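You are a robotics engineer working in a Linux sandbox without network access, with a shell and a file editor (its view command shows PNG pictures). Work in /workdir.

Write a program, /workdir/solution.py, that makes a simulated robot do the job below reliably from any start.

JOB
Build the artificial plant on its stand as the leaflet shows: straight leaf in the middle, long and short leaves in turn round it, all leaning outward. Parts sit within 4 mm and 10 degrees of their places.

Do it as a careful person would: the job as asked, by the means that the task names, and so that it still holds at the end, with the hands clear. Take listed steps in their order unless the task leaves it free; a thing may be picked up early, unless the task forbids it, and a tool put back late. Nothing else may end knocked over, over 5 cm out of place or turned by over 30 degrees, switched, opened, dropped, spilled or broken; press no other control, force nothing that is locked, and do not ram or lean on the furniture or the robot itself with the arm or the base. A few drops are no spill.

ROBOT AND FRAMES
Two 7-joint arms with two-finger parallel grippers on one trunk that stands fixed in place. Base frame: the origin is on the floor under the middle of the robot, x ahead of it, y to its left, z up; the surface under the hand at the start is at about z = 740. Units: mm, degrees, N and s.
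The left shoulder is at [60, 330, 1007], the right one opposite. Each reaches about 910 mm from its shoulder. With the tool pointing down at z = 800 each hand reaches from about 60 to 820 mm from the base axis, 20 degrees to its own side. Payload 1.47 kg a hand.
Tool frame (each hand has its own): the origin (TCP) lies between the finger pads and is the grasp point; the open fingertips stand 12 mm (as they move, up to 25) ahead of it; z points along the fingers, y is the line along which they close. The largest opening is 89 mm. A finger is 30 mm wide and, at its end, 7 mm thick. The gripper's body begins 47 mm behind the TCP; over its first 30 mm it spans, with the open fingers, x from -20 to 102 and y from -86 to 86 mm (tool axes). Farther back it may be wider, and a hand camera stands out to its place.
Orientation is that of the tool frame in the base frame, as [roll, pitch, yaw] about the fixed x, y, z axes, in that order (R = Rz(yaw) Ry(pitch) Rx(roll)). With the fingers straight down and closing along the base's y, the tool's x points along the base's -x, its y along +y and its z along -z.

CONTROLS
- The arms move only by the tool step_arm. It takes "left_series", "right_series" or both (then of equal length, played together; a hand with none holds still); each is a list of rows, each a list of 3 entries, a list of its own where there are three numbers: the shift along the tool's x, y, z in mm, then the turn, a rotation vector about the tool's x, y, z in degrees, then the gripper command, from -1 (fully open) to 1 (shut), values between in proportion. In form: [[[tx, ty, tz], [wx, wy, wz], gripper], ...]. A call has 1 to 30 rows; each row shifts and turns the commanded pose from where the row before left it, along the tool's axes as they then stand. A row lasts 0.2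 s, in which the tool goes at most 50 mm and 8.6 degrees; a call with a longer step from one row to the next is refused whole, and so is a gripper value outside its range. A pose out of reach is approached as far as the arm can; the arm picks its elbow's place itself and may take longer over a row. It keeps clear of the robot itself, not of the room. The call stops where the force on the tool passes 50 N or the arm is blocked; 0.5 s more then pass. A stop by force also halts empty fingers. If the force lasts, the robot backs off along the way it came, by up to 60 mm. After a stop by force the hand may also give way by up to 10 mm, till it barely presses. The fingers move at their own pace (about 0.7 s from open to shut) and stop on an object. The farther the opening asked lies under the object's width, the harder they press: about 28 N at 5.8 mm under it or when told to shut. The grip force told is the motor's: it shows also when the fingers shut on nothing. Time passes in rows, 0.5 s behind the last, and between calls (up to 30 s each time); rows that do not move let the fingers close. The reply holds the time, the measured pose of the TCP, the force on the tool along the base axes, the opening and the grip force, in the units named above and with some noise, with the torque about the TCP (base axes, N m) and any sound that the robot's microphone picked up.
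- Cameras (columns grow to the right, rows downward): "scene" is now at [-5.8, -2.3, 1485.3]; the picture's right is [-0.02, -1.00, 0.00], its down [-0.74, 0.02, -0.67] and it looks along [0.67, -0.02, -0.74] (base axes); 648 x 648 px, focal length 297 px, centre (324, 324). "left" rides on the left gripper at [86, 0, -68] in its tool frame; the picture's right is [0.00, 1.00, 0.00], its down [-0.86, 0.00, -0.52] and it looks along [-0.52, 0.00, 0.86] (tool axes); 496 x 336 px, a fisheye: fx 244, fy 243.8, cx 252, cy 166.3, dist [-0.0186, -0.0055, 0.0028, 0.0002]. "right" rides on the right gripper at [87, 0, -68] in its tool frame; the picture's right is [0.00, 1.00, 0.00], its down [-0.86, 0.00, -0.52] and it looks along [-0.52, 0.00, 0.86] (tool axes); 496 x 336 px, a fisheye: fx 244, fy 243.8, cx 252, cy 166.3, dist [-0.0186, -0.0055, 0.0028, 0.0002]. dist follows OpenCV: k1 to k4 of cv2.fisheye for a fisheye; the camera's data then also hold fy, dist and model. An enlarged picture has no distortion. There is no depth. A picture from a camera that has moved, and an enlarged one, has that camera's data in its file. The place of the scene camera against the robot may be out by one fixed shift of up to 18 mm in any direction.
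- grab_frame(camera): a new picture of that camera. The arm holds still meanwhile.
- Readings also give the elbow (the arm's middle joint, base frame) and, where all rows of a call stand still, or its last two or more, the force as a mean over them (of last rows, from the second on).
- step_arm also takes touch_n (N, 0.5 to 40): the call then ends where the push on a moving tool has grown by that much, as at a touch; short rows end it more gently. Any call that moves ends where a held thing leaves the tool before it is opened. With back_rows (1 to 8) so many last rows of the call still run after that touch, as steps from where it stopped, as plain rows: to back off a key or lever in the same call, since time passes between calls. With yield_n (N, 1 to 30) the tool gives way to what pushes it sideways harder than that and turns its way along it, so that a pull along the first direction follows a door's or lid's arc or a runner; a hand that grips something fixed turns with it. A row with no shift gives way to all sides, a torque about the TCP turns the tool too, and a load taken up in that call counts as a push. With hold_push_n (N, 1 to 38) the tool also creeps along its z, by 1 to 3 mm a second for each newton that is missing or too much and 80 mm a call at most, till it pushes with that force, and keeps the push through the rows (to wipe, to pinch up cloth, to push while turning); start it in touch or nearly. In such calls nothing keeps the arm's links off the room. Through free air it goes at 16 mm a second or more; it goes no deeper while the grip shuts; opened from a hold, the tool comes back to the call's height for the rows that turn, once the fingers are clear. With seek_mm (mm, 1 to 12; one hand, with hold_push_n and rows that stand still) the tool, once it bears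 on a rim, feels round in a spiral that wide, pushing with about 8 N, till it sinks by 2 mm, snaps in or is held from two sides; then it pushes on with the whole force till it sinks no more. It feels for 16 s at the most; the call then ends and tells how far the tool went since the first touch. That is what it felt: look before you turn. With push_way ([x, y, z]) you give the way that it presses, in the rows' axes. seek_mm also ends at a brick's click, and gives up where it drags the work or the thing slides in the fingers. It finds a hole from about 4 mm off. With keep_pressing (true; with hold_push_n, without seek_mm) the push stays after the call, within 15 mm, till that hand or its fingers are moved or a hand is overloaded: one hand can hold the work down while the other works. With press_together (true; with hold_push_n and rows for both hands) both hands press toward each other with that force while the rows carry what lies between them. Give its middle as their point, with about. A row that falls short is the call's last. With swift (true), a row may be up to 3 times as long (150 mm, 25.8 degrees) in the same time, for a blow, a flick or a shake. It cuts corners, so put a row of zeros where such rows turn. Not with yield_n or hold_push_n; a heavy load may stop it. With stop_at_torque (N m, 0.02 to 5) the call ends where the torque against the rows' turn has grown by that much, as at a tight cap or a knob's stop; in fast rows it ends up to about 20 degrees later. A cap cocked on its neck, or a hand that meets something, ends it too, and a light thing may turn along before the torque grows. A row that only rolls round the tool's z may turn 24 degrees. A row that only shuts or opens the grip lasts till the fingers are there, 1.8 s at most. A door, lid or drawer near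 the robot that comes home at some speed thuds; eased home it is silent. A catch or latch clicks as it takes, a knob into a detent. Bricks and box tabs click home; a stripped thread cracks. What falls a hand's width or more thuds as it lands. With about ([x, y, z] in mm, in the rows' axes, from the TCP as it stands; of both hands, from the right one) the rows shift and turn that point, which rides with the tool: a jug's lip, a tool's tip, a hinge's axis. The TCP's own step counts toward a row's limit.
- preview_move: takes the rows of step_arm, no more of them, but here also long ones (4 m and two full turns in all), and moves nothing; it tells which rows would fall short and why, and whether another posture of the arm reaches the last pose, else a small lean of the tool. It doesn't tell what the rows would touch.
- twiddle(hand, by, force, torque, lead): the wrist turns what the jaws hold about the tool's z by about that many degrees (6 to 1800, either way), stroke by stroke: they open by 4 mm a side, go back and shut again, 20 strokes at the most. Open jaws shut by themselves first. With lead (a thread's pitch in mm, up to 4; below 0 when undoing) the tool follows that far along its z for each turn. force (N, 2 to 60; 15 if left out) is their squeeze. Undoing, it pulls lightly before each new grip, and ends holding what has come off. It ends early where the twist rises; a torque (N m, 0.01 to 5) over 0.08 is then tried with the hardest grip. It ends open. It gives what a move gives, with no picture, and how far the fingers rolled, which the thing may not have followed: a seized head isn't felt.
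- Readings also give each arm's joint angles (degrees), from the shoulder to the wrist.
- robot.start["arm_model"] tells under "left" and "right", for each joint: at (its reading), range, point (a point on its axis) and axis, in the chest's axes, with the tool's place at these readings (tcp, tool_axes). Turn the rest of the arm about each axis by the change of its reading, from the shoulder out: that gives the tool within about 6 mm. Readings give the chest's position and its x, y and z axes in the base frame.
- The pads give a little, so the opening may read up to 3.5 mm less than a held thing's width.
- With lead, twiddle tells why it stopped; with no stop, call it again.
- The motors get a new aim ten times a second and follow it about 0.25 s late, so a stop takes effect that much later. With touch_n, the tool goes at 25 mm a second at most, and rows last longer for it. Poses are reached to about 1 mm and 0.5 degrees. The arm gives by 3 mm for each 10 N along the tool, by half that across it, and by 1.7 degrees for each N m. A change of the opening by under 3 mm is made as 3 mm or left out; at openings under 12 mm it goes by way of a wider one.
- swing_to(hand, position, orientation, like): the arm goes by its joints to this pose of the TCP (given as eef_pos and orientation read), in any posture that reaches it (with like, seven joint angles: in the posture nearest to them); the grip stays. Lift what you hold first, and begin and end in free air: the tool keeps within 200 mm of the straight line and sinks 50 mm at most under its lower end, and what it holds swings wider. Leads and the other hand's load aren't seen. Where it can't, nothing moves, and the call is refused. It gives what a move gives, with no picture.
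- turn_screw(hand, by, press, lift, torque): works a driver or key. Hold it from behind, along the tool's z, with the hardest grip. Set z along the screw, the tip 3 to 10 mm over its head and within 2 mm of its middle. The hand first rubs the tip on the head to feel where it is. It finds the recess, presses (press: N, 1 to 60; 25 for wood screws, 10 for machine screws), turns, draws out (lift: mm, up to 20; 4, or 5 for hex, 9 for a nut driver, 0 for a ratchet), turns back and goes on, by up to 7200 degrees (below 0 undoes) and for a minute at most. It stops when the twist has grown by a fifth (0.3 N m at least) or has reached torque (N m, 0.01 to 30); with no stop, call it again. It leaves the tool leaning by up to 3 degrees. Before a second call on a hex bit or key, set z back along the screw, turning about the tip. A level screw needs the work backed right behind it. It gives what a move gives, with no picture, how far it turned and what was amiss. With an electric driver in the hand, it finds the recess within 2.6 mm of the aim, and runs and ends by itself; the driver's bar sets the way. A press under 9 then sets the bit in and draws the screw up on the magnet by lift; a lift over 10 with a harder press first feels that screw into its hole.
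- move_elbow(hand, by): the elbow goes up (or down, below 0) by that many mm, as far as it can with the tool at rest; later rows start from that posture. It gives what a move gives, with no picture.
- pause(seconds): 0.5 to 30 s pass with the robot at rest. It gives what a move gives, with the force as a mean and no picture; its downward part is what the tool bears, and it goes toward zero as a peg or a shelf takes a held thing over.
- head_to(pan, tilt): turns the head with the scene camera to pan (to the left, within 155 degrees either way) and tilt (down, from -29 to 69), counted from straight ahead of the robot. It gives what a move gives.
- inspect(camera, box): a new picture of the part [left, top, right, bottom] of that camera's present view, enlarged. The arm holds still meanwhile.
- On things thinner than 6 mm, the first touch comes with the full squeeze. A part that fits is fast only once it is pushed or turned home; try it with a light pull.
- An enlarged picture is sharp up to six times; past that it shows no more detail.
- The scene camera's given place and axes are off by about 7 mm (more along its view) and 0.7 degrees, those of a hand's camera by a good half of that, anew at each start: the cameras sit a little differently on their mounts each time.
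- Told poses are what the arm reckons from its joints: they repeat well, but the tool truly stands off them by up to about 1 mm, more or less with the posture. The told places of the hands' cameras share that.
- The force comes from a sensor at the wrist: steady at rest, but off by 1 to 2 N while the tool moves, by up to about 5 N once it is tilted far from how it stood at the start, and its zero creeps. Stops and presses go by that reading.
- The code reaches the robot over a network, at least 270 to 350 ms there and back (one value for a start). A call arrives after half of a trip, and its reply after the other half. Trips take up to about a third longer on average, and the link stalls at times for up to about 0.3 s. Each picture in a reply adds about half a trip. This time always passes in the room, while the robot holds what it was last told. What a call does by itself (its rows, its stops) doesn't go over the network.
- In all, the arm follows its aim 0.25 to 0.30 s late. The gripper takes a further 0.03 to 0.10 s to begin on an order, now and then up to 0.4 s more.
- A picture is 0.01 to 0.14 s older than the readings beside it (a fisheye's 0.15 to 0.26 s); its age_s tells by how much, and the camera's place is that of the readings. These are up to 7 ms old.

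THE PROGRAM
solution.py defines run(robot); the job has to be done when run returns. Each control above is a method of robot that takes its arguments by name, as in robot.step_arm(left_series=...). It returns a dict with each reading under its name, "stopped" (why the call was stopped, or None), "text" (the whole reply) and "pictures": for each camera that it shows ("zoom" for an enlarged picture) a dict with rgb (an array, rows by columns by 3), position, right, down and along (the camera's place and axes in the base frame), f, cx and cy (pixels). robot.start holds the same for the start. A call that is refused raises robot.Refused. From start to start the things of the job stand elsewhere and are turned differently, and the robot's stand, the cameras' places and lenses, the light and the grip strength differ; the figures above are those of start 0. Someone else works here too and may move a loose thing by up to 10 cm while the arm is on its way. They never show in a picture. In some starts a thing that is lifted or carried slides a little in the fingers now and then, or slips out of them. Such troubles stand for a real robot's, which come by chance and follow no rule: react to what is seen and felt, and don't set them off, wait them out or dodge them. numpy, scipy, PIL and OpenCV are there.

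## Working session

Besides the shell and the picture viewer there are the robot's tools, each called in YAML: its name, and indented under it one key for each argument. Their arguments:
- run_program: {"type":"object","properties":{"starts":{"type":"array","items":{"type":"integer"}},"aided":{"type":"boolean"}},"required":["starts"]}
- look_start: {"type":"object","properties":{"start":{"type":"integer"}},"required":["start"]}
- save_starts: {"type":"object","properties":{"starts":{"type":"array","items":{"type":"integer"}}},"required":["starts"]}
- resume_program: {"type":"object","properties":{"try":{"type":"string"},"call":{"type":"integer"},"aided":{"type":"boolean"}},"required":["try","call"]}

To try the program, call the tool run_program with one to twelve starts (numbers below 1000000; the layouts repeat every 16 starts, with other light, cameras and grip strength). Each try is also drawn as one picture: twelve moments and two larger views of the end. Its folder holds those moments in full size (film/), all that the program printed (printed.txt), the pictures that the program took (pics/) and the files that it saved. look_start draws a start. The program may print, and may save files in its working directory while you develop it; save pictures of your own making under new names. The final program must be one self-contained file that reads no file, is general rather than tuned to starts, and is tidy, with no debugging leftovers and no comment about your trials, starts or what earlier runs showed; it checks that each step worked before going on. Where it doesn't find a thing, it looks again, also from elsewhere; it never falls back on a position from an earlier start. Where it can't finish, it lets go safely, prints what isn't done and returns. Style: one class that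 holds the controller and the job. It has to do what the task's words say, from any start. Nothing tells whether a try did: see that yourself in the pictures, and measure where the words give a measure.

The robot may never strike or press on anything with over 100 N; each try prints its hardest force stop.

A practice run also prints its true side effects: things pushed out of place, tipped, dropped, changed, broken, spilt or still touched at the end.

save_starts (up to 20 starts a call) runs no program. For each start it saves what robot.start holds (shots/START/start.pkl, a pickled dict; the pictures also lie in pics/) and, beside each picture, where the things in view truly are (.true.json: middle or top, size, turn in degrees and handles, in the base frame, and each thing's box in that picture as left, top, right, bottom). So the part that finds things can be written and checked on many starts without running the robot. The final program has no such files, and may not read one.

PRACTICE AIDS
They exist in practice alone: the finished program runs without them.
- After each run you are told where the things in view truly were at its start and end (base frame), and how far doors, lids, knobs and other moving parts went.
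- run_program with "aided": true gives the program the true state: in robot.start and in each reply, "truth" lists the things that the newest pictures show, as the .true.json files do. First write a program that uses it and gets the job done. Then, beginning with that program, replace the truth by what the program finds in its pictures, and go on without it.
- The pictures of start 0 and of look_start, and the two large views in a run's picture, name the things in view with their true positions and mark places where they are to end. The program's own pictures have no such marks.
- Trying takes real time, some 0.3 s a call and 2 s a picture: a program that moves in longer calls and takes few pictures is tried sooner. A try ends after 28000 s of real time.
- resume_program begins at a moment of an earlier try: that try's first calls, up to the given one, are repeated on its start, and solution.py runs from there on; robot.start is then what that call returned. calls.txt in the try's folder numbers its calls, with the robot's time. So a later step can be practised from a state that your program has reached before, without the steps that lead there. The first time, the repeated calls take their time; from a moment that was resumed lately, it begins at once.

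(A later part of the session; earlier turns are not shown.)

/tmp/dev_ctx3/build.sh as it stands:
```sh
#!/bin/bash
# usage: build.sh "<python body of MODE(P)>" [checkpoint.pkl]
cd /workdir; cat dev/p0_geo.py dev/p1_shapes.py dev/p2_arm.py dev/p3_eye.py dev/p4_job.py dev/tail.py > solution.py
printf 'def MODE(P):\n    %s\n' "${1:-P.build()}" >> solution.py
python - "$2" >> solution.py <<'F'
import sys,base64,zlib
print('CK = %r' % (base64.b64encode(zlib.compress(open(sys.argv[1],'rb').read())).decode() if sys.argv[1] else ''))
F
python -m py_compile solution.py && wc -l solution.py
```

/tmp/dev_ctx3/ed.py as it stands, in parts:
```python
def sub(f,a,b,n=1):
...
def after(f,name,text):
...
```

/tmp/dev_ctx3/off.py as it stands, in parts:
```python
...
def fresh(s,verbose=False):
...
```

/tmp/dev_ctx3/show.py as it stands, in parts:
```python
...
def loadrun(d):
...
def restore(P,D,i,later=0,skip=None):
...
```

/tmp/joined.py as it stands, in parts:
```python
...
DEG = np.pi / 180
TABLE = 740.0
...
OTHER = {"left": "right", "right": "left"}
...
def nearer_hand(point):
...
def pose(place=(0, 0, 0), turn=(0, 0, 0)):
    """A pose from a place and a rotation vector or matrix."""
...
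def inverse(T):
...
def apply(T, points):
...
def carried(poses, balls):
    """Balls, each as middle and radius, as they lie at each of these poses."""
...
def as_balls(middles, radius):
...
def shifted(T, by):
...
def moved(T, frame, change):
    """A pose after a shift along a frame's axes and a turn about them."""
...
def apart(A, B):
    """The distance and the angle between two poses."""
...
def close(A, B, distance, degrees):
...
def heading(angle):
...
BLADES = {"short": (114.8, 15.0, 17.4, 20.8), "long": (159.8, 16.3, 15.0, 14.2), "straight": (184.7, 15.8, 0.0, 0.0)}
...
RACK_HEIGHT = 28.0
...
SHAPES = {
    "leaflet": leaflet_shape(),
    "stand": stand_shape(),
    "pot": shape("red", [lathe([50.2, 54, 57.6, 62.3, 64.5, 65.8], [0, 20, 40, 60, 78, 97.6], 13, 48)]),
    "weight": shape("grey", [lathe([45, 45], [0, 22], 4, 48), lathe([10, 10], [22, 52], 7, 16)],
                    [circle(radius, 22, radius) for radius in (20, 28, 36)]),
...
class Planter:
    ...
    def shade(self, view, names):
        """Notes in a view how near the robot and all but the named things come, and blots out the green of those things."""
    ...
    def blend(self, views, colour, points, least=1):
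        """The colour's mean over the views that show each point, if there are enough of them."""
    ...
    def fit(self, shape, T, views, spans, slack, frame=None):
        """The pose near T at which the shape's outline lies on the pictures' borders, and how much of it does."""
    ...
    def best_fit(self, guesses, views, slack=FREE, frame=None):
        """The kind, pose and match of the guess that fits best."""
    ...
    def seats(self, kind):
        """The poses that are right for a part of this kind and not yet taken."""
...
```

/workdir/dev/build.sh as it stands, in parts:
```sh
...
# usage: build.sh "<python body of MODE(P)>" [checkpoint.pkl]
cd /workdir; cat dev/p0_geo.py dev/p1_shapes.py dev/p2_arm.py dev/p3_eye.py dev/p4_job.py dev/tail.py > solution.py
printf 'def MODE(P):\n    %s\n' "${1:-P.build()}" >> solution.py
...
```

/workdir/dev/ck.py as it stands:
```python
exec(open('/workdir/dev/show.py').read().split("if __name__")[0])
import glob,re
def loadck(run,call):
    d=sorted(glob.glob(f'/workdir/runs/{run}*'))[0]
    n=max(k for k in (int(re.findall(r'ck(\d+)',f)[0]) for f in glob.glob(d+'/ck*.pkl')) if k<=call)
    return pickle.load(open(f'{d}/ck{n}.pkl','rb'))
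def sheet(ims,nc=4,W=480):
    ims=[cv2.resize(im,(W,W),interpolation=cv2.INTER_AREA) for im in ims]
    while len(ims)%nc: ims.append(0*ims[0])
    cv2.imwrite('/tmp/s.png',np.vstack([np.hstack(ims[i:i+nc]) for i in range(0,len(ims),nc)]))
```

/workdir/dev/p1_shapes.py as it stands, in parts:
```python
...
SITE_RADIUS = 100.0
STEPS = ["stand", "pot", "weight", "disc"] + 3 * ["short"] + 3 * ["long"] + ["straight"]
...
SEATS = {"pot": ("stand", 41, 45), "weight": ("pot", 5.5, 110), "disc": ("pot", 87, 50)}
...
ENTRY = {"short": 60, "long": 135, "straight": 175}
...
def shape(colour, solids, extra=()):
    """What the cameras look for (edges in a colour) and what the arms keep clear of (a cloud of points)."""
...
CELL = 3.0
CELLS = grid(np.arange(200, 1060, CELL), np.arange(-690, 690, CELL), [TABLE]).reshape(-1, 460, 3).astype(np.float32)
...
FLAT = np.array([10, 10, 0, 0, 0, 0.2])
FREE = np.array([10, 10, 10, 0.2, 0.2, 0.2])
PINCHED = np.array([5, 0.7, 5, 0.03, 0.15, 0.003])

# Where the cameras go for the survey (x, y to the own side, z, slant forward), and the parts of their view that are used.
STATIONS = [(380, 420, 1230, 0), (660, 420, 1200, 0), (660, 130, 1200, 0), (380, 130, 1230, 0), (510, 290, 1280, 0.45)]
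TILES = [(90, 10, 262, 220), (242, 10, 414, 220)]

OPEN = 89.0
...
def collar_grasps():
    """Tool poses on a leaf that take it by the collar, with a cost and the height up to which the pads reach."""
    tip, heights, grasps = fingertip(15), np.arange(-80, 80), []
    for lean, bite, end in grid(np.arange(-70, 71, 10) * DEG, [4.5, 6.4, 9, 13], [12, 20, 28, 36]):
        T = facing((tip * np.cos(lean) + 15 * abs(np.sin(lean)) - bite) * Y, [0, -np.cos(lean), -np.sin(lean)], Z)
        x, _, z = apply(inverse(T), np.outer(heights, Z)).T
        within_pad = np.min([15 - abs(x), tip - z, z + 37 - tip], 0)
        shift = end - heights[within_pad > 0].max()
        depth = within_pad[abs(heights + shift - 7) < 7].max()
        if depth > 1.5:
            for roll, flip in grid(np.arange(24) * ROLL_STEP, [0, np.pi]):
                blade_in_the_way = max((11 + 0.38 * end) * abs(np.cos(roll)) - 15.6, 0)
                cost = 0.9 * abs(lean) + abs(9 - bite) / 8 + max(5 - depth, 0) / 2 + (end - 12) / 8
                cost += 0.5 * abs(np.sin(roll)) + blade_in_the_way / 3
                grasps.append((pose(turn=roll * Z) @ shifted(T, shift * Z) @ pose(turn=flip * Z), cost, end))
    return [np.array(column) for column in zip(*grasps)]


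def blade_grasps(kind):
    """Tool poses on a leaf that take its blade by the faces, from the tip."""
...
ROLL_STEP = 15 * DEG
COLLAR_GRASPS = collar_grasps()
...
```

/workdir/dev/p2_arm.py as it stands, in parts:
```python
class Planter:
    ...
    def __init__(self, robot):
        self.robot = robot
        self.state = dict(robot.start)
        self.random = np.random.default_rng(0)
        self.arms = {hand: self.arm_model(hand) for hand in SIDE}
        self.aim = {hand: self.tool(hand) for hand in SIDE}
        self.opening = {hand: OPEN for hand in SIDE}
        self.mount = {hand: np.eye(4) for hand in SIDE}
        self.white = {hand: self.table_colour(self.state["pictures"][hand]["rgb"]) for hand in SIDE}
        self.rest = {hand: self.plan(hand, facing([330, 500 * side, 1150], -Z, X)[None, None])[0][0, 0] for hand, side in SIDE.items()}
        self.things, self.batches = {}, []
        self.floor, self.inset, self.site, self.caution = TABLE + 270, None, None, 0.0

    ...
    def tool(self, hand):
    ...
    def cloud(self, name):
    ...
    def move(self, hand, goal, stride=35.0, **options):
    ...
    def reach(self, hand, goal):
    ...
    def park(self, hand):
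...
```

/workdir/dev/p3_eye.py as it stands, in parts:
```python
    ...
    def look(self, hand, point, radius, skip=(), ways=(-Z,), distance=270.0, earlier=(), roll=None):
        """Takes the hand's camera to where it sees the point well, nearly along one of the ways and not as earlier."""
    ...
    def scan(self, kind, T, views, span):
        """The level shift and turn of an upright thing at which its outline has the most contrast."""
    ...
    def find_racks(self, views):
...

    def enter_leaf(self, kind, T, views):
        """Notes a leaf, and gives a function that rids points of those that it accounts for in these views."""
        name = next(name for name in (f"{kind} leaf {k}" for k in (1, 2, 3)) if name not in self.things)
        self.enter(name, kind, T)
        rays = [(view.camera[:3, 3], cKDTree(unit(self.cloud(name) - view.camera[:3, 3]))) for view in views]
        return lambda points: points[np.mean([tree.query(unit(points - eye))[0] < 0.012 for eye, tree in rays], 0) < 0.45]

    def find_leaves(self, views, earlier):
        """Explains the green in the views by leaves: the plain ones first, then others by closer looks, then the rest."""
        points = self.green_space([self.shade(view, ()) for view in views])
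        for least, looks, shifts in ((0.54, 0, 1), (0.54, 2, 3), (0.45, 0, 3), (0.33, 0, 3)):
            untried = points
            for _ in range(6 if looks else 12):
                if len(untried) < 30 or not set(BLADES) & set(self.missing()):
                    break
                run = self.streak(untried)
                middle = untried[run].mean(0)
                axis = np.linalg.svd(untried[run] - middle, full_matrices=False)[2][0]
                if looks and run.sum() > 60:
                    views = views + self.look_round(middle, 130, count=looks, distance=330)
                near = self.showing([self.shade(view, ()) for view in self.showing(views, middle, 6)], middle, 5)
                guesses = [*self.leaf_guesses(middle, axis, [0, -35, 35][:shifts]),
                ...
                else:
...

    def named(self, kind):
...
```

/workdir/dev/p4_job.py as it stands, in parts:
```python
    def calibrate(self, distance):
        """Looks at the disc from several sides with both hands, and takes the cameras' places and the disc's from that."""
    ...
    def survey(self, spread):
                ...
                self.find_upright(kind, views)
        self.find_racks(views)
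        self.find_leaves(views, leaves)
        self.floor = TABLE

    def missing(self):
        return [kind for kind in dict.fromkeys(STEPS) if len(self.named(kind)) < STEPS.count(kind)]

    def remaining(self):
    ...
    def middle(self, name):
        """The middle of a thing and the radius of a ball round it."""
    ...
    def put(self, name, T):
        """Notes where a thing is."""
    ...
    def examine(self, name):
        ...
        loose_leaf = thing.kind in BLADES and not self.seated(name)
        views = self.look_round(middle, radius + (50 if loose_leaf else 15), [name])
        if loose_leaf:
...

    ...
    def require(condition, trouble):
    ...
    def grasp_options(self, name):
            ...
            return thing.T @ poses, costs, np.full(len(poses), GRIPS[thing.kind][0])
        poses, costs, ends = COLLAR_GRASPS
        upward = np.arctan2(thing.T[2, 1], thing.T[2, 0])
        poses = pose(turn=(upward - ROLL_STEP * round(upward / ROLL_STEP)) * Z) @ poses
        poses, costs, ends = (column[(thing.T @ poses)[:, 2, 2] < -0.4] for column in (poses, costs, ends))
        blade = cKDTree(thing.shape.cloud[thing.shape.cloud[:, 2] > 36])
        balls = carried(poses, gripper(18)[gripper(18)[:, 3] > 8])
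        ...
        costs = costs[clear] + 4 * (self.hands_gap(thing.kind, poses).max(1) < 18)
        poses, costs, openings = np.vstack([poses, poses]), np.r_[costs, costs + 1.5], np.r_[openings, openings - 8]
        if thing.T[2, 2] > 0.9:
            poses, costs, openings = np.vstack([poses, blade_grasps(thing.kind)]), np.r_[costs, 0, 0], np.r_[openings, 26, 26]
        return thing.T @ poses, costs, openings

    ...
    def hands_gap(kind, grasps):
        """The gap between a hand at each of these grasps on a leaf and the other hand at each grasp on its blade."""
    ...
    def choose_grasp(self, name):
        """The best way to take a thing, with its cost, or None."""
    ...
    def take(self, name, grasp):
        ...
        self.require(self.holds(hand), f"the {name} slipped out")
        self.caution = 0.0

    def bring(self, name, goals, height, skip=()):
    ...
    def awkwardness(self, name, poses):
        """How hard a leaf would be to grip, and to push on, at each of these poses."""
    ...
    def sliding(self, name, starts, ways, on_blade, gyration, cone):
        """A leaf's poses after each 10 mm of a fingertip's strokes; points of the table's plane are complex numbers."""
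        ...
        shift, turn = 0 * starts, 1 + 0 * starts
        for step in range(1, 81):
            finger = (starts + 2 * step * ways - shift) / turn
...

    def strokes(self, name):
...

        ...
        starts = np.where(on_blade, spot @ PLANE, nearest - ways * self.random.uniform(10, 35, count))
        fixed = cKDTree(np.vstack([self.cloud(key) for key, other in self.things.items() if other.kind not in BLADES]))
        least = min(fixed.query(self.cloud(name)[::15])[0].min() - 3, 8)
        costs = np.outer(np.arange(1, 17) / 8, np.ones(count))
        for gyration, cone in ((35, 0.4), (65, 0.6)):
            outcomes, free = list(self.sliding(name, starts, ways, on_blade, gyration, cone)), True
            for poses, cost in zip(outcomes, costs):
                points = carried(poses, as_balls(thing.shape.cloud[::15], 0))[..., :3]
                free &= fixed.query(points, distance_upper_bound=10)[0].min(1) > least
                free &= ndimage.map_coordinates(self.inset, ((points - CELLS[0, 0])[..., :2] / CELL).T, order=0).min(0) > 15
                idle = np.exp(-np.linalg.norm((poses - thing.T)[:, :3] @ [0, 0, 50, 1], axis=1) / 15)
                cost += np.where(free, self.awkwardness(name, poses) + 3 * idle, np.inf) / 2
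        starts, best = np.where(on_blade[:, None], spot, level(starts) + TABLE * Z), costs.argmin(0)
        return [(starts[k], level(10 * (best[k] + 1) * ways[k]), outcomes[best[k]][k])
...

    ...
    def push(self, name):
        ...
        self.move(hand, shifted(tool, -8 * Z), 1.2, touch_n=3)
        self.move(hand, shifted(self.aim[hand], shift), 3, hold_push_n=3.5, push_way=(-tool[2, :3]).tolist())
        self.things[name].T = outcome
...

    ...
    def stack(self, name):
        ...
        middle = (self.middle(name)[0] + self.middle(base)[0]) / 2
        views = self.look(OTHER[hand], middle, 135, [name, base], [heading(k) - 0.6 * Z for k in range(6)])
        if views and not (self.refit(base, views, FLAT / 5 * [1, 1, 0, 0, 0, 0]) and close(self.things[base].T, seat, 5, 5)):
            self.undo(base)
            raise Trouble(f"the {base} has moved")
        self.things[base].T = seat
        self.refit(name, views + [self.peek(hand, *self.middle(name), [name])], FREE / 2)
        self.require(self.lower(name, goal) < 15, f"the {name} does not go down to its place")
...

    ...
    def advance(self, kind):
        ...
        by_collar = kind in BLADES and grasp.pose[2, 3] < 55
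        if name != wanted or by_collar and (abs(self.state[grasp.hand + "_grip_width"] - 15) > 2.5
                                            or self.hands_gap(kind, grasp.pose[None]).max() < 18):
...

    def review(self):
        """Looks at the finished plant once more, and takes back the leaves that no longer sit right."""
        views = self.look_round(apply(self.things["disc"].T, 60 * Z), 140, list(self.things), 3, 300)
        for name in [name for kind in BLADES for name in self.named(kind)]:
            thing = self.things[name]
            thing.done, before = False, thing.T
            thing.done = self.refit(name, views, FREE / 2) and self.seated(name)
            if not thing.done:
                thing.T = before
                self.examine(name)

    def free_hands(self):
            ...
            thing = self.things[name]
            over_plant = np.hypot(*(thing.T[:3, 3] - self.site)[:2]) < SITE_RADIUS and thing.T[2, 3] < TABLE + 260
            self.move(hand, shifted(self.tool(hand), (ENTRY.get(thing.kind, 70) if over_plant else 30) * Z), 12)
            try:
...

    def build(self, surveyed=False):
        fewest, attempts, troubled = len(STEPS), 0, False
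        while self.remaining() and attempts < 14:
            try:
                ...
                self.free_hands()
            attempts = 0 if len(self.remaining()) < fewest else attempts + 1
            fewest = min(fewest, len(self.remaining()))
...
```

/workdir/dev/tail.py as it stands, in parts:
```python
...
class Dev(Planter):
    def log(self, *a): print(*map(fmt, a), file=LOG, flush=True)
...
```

```bash
cd /workdir; export OMP_NUM_THREADS=1 OPENBLAS_NUM_THREADS=1; cat dev/off.py | head -40; cat > /tmp/t6.py <<'E'
exec(open('/workdir/dev/ck.py').read())
ST=np.array([0.15,0.15,3,0.05,0.05,0.05])
def near(P,kind,T0,views,slack,frame):
    guesses=[(kind,moved(T0,frame,c)) for c in P.random.normal(size=(12,6))*slack/2.5]
    T,m=P.fit(SHAPES[kind],T0,views,[4,3,2,1.5,1.5],slack,frame)
    _,o,r=P.best_fit(guesses,views,slack,frame)
    return (o,r) if r>1.1*m else (T,m)
for run in sys.argv[1:]:
    P,D=loadrun(run); L=open(glob.glob(f'/workdir/runs/{run}*')[0]+'/log.txt').read().split('\n')
    for i,l in enumerate(L):
        if l.startswith('inserted') and float(l.split()[1])<15:
            sh=[]
            for m in L[i:]:
                q=re.search(r'shot (\d+)',m)
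                if q: sh.append(int(q.group(1)))
                if m.startswith(('refit','TROUBLE')): name=' '.join(m.split()[1:4]); break
            views=[restore(P,D,k) for k in sh]
            if name not in P.things: continue
            th=P.things.pop(name); out=[]
            views=[P.shade(v,['disc']) for v in views]
            def test(kind,S):
                T,m=near(P,kind,S,views,ST,S); E=inverse(S)@T
                pts=apply(T,SHAPES[kind].green[-130:])[None]; g=P.blend(views,'green',pts)
                return f"{m:.2f} g{np.nanmean(g):.2f}/{np.isfinite(g).mean():.1f} z{E[2,3]:.1f} a{apart(S,T)[1]/DEG:.0f}"
            own=test(th.kind,th.T); P.things[name]=th; th.done=True
            views=[P.shade(v,['disc']) for v in views]
            print(run[-2:],name[:2],own,'| empty:',[test(k,S)[:14] for k in BLADES for S in (P.seats(k)[:1] if len(P.seats(k)) else [])],flush=True)
E
python /tmp/t6.py 020_start18 020_start28 2>&1 | cut -c1-150
```

```text
import pickle,time,sys
src=''.join(open(f'/workdir/dev/{p}.py').read() for p in('p0_geo','p1_shapes','p2_arm','p3_eye'))
import os
if os.path.exists('/workdir/dev/p4_job.py'): src+=open('/workdir/dev/p4_job.py').read()
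open('/tmp/joined.py','w').write(src); exec(compile(src,'/tmp/joined.py','exec'))
np.set_printoptions(suppress=True,precision=1,linewidth=160)
class Fake:
    def __init__(s,st): s.start=st
    def inspect(s,**k): return {'pictures':{'zoom':s.shot}}
def fresh(s,verbose=False):
    P=Planter(Fake(pickle.load(open(f'/workdir/shots/{s}/start.pkl','rb')))); P.log=print if verbose else lambda *a:None
    return P
def replay(P,z):
    for h,k in(('left','left'),('right','right_pose')):
        p,R=z[k]; P.state[h+'_eef_pos']=p; P.state[h+'_orientation']=Rotation.from_matrix(R).as_euler('xyz',degrees=True)
        P.state[h+'_joint angles']=np.degrees(P.rest[h])
    P.robot.shot=z; v=P.snap(z['cam'],[0,0,1,1]); v.rgb=z['rgb']; return v
KN={'three-legged plant stand':'stand','clay pot':'pot','cement weight':'weight','pebble disc':'disc','long leaf':'long','short leaf':'short','straight leaf':'straight'}
def truth(s):
    import json,glob
    o={}
    for f in glob.glob(f'/workdir/shots/{s}/pics/*.true.json'):
        for t in json.load(open(f))['things']: o[t['name'],tuple(t['centre'])]=t
    if os.path.exists(f'/workdir/runs/008_start{s}/truth.pkl'):
        o={(t['name'],tuple(t['centre'])):t for t in pickle.load(open(f'/workdir/runs/008_start{s}/truth.pkl','rb'))}
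    return list(o.values())
def mid(t):
    c=t.shape.cloud; return apply(t.T,(c.min(0)+c.max(0))/2)
def compare(P,tr):
    out=[]
    for t in tr:
        k=KN.get(t['name'])
        if not k: continue
        c=[(np.linalg.norm(mid(x)-t['centre']),n) for n,x in P.things.items() if x.kind==k]
        if not c or min(c)[0]>25: out.append(f"MISS {k} {t['centre']} tilt{t['tilt']}"); continue
        x=P.things[min(c)[1]]; dt=np.degrees(np.arccos(np.clip(x.T[2,2],-1,1)))-t['tilt']
        out.append(f"{k[:3]}:{min(c)[0]:.1f}"+(f"/{dt:.0f}" if k in BLADES else ''))
    return ' '.join(out)
def drawing(P,v,k=1):
    im=cv2.resize(v.rgb[...,::-1],None,fx=k,fy=k)
18 sh 0.43 g0.97/1.0 z0.3 a4 | empty: ['0.08 g0.04/0.7', '0.10 g0.10/1.0', '0.10 g0.15/0.9']
18 sh 0.35 g0.98/1.0 z0.7 a2 | empty: ['0.13 g0.16/0.9', '0.13 g0.17/1.0', '0.10 g0.15/0.9']
18 sh 0.42 g0.99/1.0 z1.0 a2 | empty: ['0.15 g0.15/0.3', '0.10 g0.13/1.0']
18 lo 0.43 g0.94/1.0 z1.0 a3 | empty: ['0.12 g0.11/1.0', '0.11 g0.13/1.0']
18 lo 0.38 g0.91/1.0 z0.8 a4 | empty: ['0.08 g0.09/1.0', '0.07 g0.14/0.9']
18 lo 0.40 g0.93/1.0 z-0.2 a5 | empty: ['0.13 g0.15/0.7']
18 st 0.29 g0.84/1.0 z-1.9 a1 | empty: []
28 sh 0.41 g0.97/1.0 z-0.4 a2 | empty: ['0.10 g0.09/0.7', '0.13 g0.09/0.8', '0.08 g0.15/0.7']
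28 sh 0.37 g0.98/1.0 z0.7 a2 | empty: ['0.11 g0.16/0.9', '0.12 g0.08/1.0', '0.09 g0.25/0.6']
28 sh 0.45 g0.99/1.0 z0.7 a2 | empty: ['0.09 g0.14/1.0', '0.10 g0.10/0.9']
28 lo 0.26 g0.76/1.0 z1.1 a3 | empty: ['0.15 g0.16/1.0', '0.15 g0.51/0.8']
28 lo 0.40 g0.85/1.0 z0.6 a1 | empty: ['0.13 g0.09/1.0', '0.10 g0.12/1.0']
28 lo 0.34 g0.65/1.0 z-0.8 a3 | empty: ['0.12 g0.20/0.5']
28 st 0.24 g0.97/0.6 z-0.1 a1 | empty: []
```

```bash
cd /workdir; cat > /tmp/e1.py <<'E'
exec(open('/workdir/dev/ed.py').read())
sub('p1_shapes.py','''PINCHED = np.array([5, 0.7, 5, 0.03, 0.15, 0.003])
''','''PINCHED = np.array([5, 0.7, 5, 0.03, 0.15, 0.003])
STANDING = np.array([0.15, 0.15, 3, 0.05, 0.05, 0.05])
# Ways for a camera to look.
STEEP = [heading(angle) / 2 - Z for angle in range(6)]
OBLIQUE = [heading(angle) - 0.7 * Z for angle in range(6)]
''')
sub('p1_shapes.py','''                grasps.append((pose(turn=roll * Z) @ shifted(T, shift * Z) @ pose(turn=flip * Z), cost, end))''',
'''                twists = end > 12 and abs(np.sin(2 * roll)) > 0.6
                grasps.append((pose(turn=roll * Z) @ shifted(T, shift * Z) @ pose(turn=flip * Z), cost, end, twists))''')
sub('p1_shapes.py','''"""Tool poses on a leaf that take it by the collar, with a cost and the height up to which the pads reach."""''',
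'''"""Tool poses on a leaf that take it by the collar.

    With each come its cost, the height up to which the pads reach, and whether they could twist the blade.
    """''')
put('p3_eye.py','look_round','''
    def look_round(self, point, radius, skip=(), ways=STEEP, count=2, distance=270.0, hand=None):
        """Pictures of a point's surroundings from several sides, by this hand or else by the nearer one."""
        views = []
        if hand is None:
            hand = nearer_hand(point)
            self.park(OTHER[hand])
        for _ in range(count):
            views += self.look(hand, point, radius, skip, ways, distance, views)
        return views

    def look_at_plant(self):
        return self.look_round(apply(self.things["disc"].T, 70 * Z), 140, list(self.things), OBLIQUE, 3, 300)
''')
after('p3_eye.py','best_fit','''
    def fit_near(self, kind, T, views, slack, frame):
        """The pose and match of a part, fitted from T and from poses scattered round it."""
        guesses = [(kind, moved(T, frame, change)) for change in self.random.normal(size=(12, 6)) * slack / 2.5]
        T, match = self.fit(SHAPES[kind], T, views, [4, 3, 2, 1.5, 1.5], slack, frame)
        _, other, rival = self.best_fit(guesses, views, slack, frame)
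        return (other, rival) if rival > 1.1 * match else (T, match)
''')
after('p3_eye.py','enter_leaf','''
    def find_planted(self, views):
        """Tries the free places of the plant for the leaves that are missing."""
        for kind in BLADES:
            if views and kind in self.missing():
                views = [self.shade(view, ()) for view in views]
                fits = [self.fit_near(kind, seat, views, STANDING, seat) for seat in self.seats(kind)]
                T, match = max(fits, key=lambda each: each[1])
                self.log("planted", kind, [(m, (inverse(S) @ F)[2, 3], apart(S, F)[1] / DEG) for S, (F, m) in zip(self.seats(kind), fits)])
                if match > 0.25:
                    self.enter_leaf(kind, T, views)
''')
sub('p4_job.py','''        self.find_racks(views)
        self.find_leaves(views, leaves)''','''        self.find_racks(views)
        if self.remaining()[0] in BLADES:
            sides = self.look_at_plant()
            self.find_planted(sides)
            views += sides
        self.find_leaves(views, leaves)''')
put('p4_job.py','refit','''
    def refit(self, name, views, slack=FREE, frame=None):
        """Fits a part anew to these views, and tells whether it is there."""
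        if not views:
            return False
        thing, views = self.things[name], [self.shade(view, [name]) for view in views]
        if frame is None:
            frame = self.tool(thing.hand) if thing.hand else pose(self.middle(name)[0])
        T, match = self.fit_near(thing.kind, thing.T, views, slack, frame)
        self.log("refit", name, len(views), round(match, 2), (T - thing.T)[:3, 3], apart(T, thing.T)[1] / DEG)
        if match > 0.22:
            self.put(name, T)
        return match > 0.22
''')
put('p4_job.py','examine','''
    def over_plant(self, name):
        return np.hypot(*(self.things[name].T[:3, 3] - self.site)[:2]) < SITE_RADIUS

    def examine(self, name):
        """Looks at a part closely, and notes where it is and whether it sits in its place."""
        there = self.examine_leaf(name) if self.things[name].kind in BLADES else self.examine_upright(name)
        self.require(there, f"the {name} is not where it was thought to be")
        self.things[name].done = self.seated(name)

    def examine_leaf(self, name):
        leaf, (middle, radius) = self.things[name], self.middle(name)
        in_plant = self.remaining()[0] in BLADES and self.over_plant(name)
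        faces = [side * leaf.T[:3, 1] - 0.8 * Z for side in (1, -1)]
        views = self.look_round(middle, radius + (20 if in_plant else 50), [name], faces if in_plant else STEEP)
        if not views:
            return False
        for key in self.named("rack"):
            rack = self.things[key]
            T, match = self.fit(rack.shape, rack.T, [self.shade(view, [key]) for view in views], [8, 5, 3, 2], FLAT / 5)
            self.log("rack again", match, (T - rack.T)[:3, 3], apart(T, rack.T)[1] / DEG)
            rack.T = T if match > 0.3 else rack.T
        del self.things[name]
        if in_plant:
            self.find_planted(views)
        self.find_leaves(views, [leaf])
        return name in self.things

    def examine_upright(self, name):
        thing, (middle, radius) = self.things[name], self.middle(name)
        raised = thing.T[2, 3] > TABLE + 35
        if raised and name == "pot":
            views = self.look_round(middle - 20 * Z, radius + 30, [name, "stand"], OBLIQUE, 3)
            self.refit("stand", views, FLAT / 5)
        else:
            views = self.look_round(middle, radius + 15, [name])
        if views and not raised:
            thing.T = self.scan(name, thing.T, views, 14)
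        there = self.refit(name, views, FREE / 2 if raised else FLAT)
        if there and name in SEATS and self.seated(name, 6):
            thing.T = self.seats(name)[0]
            if name == "disc":
                self.calibrate(220)
            else:
                self.refit(name, views, FLAT / 5 * [1, 1, 0, 0, 0, 0])
        return there
''')
put('p4_job.py','seated','''
    def seated(self, name, play=None):
        """Whether a part sits in a place that is right for it, on all that belongs under it."""
        thing, due = self.things[name], self.remaining()[0]
        if thing.kind != due and not (thing.kind in BLADES and due in BLADES):
            return False
        play = play or {"stand": 15, "pot": min(2 + 0.2 * self.attempts, 3.5)}.get(name, 4)
        return any(close(T, thing.T, play, 10) and abs(T - thing.T)[2, 3] < 3.5 for T in self.seats(thing.kind))
''')
sub('p4_job.py','''        poses, costs, ends = COLLAR_GRASPS
        upward = np.arctan2(thing.T[2, 1], thing.T[2, 0])
        poses = pose(turn=(upward - ROLL_STEP * round(upward / ROLL_STEP)) * Z) @ poses
        poses, costs, ends = (column[(thing.T @ poses)[:, 2, 2] < -0.4] for column in (poses, costs, ends))
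''','''        poses, costs, ends, twisting = COLLAR_GRASPS
        in_slot = thing.T[2, 2] > 0.9
        upward = 0 if in_slot else np.arctan2(thing.T[2, 1], thing.T[2, 0])
        poses = pose(turn=(upward - ROLL_STEP * round(upward / ROLL_STEP)) * Z) @ poses
        usable = ((thing.T @ poses)[:, 2, 2] < -0.4) & ~(twisting & in_slot)
        poses, costs, ends = poses[usable], costs[usable], ends[usable]
''')
sub('p4_job.py','''        poses, costs, openings = np.vstack([poses, poses]), np.r_[costs, costs + 1.5], np.r_[openings, openings - 8]
        if thing.T[2, 2] > 0.9:
            poses, costs, openings = np.vstack([poses, blade_grasps(thing.kind)]), np.r_[costs, 0, 0], np.r_[openings, 26, 26]
        return thing.T @ poses, costs, openings''','''        poses = np.vstack([poses, poses, blade_grasps(thing.kind)])
        return thing.T @ poses, np.r_[costs, costs + 1.5, 0, 0], np.r_[openings, openings - 8, 26, 26]''')
sub('p4_job.py','''        views = self.look(OTHER[hand], middle, 135, [name, base], [heading(k) - 0.6 * Z for k in range(6)])
''','''        views = self.look_round(middle, 135, [name, base], OBLIQUE, hand=OTHER[hand])
''')
sub('p4_job.py','''        self.things[base].T = seat
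''','''        goal = shifted(goal, (self.things[base].T - seat)[:3, 3])
''')
sub('p4_job.py','''        if name != wanted or by_collar and (abs(self.state[grasp.hand + "_grip_width"] - 15) > 2.5''','''        if name != wanted or by_collar and (not 12.5 < self.state[grasp.hand + "_grip_width"] < 24''')
put('p4_job.py','review','''
    def review(self):
        """Looks at the finished plant once more, and takes back the leaves that no longer sit right."""
        views = self.look_at_plant()
        for name in [name for kind in BLADES for name in self.named(kind)]:
            thing = self.things[name]
            thing.done = False
            thing.done = self.refit(name, views, STANDING, thing.T) and self.seated(name)
            if not thing.done:
                self.examine(name)
''')
sub('p4_job.py','''            over_plant = np.hypot(*(thing.T[:3, 3] - self.site)[:2]) < SITE_RADIUS and thing.T[2, 3] < TABLE + 260
            self.move(hand, shifted(self.tool(hand), (ENTRY.get(thing.kind, 70) if over_plant else 30) * Z), 12)''',
'''            in_plant = self.over_plant(name) and thing.T[2, 3] < TABLE + 260
            self.move(hand, shifted(self.tool(hand), (ENTRY.get(thing.kind, 70) if in_plant else 30) * Z), 12)''')
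sub('p4_job.py','fewest, attempts, troubled = len(STEPS), 0, False','fewest, troubled = len(STEPS), False')
sub('p4_job.py','and attempts < 14','and self.attempts < 14')
sub('p4_job.py','attempts = 0 if len(self.remaining()) < fewest else attempts + 1','self.attempts = 0 if len(self.remaining()) < fewest else self.attempts + 1')
sub('p2_arm.py','''        self.floor, self.inset, self.site, self.caution = TABLE + 270, None, None, 0.0''','''        self.floor, self.inset, self.site = TABLE + 270, None, None
        self.caution, self.attempts = 0.0, 0''')
sub('tail.py','    caution = 0.0\n','    caution = 0.0; attempts = 0\n')
sub('p3_eye.py','views = views + self.look_round(middle, 130, count=looks, distance=330)','views = views + self.look_round(middle, 130, (), STEEP, looks, 330)')
# pushes
sub('p4_job.py','''        fixed = cKDTree(np.vstack([self.cloud(key) for key, other in self.things.items() if other.kind not in BLADES]))
        least = min(fixed.query(self.cloud(name)[::15])[0].min() - 3, 8)
        costs = np.outer(np.arange(1, 17) / 8, np.ones(count))
        for gyration, cone in ((35, 0.4), (65, 0.6)):
            outcomes, free = list(self.sliding(name, starts, ways, on_blade, gyration, cone)), True
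            for poses, cost in zip(outcomes, costs):
                points = carried(poses, as_balls(thing.shape.cloud[::15], 0))[..., :3]
                free &= fixed.query(points, distance_upper_bound=10)[0].min(1) > least
                free &= ndimage.map_coordinates(self.inset, ((points - CELLS[0, 0])[..., :2] / CELL).T, order=0).min(0) > 15
                idle = np.exp(-np.linalg.norm((poses - thing.T)[:, :3] @ [0, 0, 50, 1], axis=1) / 15)
                cost += np.where(free, self.awkwardness(name, poses) + 3 * idle, np.inf) / 2
''','''        obstacles = []
        for key, other in self.things.items():
            tree = cKDTree(self.cloud(key))
            gap = tree.query(self.cloud(name)[::15])[0].min()
            if key != name and gap < 150:
                obstacles.append((tree, min(gap - 3, 12), 3 if other.kind in BLADES else np.inf))
        costs = np.outer(np.arange(1, 13) / 8, np.ones(count))
        for gyration, cone in ((35, 0.4), (65, 0.6)):
            outcomes, harm = list(self.sliding(name, starts, ways, on_blade, gyration, cone)), np.zeros(count)
            for poses, cost in zip(outcomes, costs):
                points = carried(poses, as_balls(thing.shape.cloud[::15], 0))[..., :3]
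                for tree, least, price in obstacles:
                    harm = np.maximum(harm, np.where(tree.query(points, distance_upper_bound=15)[0].min(1) < least, price, 0))
                harm[ndimage.map_coordinates(self.inset, ((points - CELLS[0, 0])[..., :2] / CELL).T, order=0).min(0) < 15] = np.inf
                idle = np.exp(-np.linalg.norm((poses - thing.T)[:, :3] @ [0, 0, 50, 1], axis=1) / 15)
                cost += (harm + self.awkwardness(name, poses) + 3 * idle) / 2
''')
sub('p4_job.py','for step in range(1, 81):','for step in range(1, 61):')
sub('p4_job.py','3, hold_push_n=3.5, push_way','3, touch_n=10, hold_push_n=3.5, push_way')
E
python /tmp/e1.py && dev/build.sh; cat /tmp/t4.py | head -30; export OMP_NUM_THREADS=1 OPENBLAS_NUM_THREADS=1; cat > /tmp/t7.py <<'E'
exec(open('/workdir/dev/ck.py').read())
for run,call in (('020_start28',342),('020_start28',398),('020_start18',362),('018_start27',9999),('020_start23',9999),('020_start30',9999),('020_start26',9999),('018_start25',9999),('020_start21',9999)):
    P=fresh(0); P.__dict__.update(loadck(run,call if call<9999 else 230)); P.attempts=0; P.floor=TABLE
    for t in P.things.values(): t.shape=SHAPES.get(t.kind,t.shape)
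    for n,t in P.things.items():
        if t.kind in BLADES and t.T[2,2]>.9 and not t.done and not t.hand:
            g=P.choose_grasp(n)
            if g is None: print(run,n,t.T[:3,3],None); continue
            y=g.pose[:3,1]
            print(run,n,t.T[:3,3],g.hand,round(g.cost,1),g.opening,'z',g.pose[2,3].round(),'closing',y.round(2),'gap',P.hands_gap(t.kind,g.pose[None]).max().round())
E
python /tmp/t7.py
```

```text
1672 solution.py
exec(open('/workdir/dev/ck.py').read())
exec(open('/tmp/fitpush.py').read().split("res=[]")[0].split("\n",1)[1])
run=sys.argv[1]
for seed in range(int(sys.argv[2])):
    P=fresh(int(run.split('start')[-1])%16); ck=loadck(run,66); P.things,P.inset=ck['things'],ck['inset']; P.floor=TABLE; P.random=np.random.default_rng(seed)
    for k in TARGETS: P.things.pop(k,None)
    for n,t in list(P.things.items()):
        if t.kind in BLADES and not P.choose_grasp(n):
            par=(P.random.uniform(.12,.3),P.random.uniform(35,75),P.random.uniform(.35,.8),9); o=[]; T0=t.T
            for k in range(7):
                t0=time.time(); g=P.choose_grasp(n)
                if g: o.append('grasp %.1f'%g.cost); break
                try: q,tool,shift,out=P.stroking(n,nearer_hand(P.middle(n)[0]))
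                except Trouble as e: o.append('STUCK'); break
                t.T=sim(t.kind,t.T,tool,shift,*par); o.append(f"{apply(tool,fingertip(0)*Z)[:2].round()}+{shift[:2].round()}->{t.T[:2,3].round()}{t.T[:2,2]} {time.time()-t0:.0f}s")
            print(n,T0[:2,3].round(),T0[:2,2],*o,sep=' | ',flush=True); t.T=T0
020_start28 short leaf 1 [840.4 161.5 770.7] left 9.0 37.0 z 26.0 closing [-1.  -0.3 -0. ] gap 31.0
020_start28 straight leaf 1 [ 724.8 -351.6  767.7] right 0.5 26.0 z 157.0 closing [-0.  1. -0.] gap -104.0
020_start28 short leaf 3 [836.6 216.  770.5] left 8.3 37.0 z 26.0 closing [-0.3  1.  -0. ] gap 18.0
020_start28 short leaf 1 [840.4 161.5 770.7] left 9.0 37.0 z 26.0 closing [-1.  -0.3 -0. ] gap 31.0
020_start28 straight leaf 1 [ 724.8 -351.6  767.7] right 0.5 26.0 z 157.0 closing [-0.  1. -0.] gap -104.0
020_start18 short leaf 3 [756.5 235.9 767.6] left 7.9 37.0 z 26.0 closing [-0.3  1.  -0. ] gap 18.0
018_start27 long leaf 3 [ 725.1 -298.6  768.6] right 7.6 41.0 z 30.0 closing [-0.3 -1.  -0. ] gap 23.0
018_start27 short leaf 3 [757.8 240.6 768.6] left 7.5 37.0 z 26.0 closing [-0.3  1.  -0. ] gap 18.0
020_start23 long leaf 3 [ 726.9 -188.4  768.7] left 8.9 41.0 z 30.0 closing [-0.3  1.  -0. ] gap 23.0
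020_start30 short leaf 3 [762.3 327.9 766.3] left 11.6 41.0 z 29.0 closing [ 0.3  1.  -0. ] gap -9.0
020_start26 short leaf 3 [762.9 360.9 768.4] left 7.7 37.0 z 26.0 closing [-0.3 -1.   0. ] gap 18.0
018_start25 short leaf 2 [757.1 335.6 767.4] left 10.6 37.0 z 29.0 closing [ 0.3 -1.   0. ] gap -32.0
020_start21 short leaf 3 [760.  219.6 767.6] left 8.0 37.0 z 26.0 closing [-0.3  1.  -0. ] gap 18.0
```

```bash
cd /workdir; export OMP_NUM_THREADS=1 OPENBLAS_NUM_THREADS=1; cat > /tmp/e2.py <<'E'
exec(open('/workdir/dev/ed.py').read())
sub('p4_job.py','''        self.find_leaves(views, [leaf])
        return name in self.things
''','''        self.find_leaves(views, [leaf])
        if name not in self.things:
            return False
        T = self.things[name].T
        if T[2, 2] > 0.9 and abs(T[2, 3] - TABLE - RACK_HEIGHT) < 6:
            T[2, 3] = TABLE + RACK_HEIGHT
            self.refit(name, views, FREE / 5 * [1, 1, 0, 1, 1, 1], pose(T[:3, 3]))
        return True
''')
E
python /tmp/e2.py; dev/build.sh; (timeout 500 python /tmp/t4.py 020_start16 2 > /tmp/o1 2>&1 &  timeout 500 python /tmp/t4.py 020_start18 2 > /tmp/o2 2>&1 ; wait); cat /tmp/o1 /tmp/o2; nproc
```

```text
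1678 solution.py
straight leaf 1 | [ 944. -424.] | [-0.5 -0.9] | [ 909. -553.]+[-114.   39.]->[ 948. -449.][-1.  -0.2] 31s | [ 935. -436.]+[ -67. -100.]->[ 878. -560.][-0.9  0.3] 3s | grasp 3.9
short leaf 1 | [920. 261.] | [-0.  -0.9] | [931. 234.]+[-42. 112.]->[879. 366.][ 0.  -0.9] 3s | [911. 360.]+[-97.  23.]->[787. 383.][ 0.5 -0.8] 2s | grasp 1.1
straight leaf 1 | [ 944. -424.] | [-0.5 -0.9] | [ 916. -548.]+[-110.   48.]->[ 918. -427.][-0.9 -0.3] 28s | grasp 5.9
short leaf 1 | [920. 261.] | [-0.  -0.9] | [930. 225.]+[-43. 112.]->[874. 373.][ 0.1 -0.9] 2s | [907. 376.]+[-89.  10.]->[791. 377.][ 0.6 -0.7] 2s | grasp 1.1
1
```

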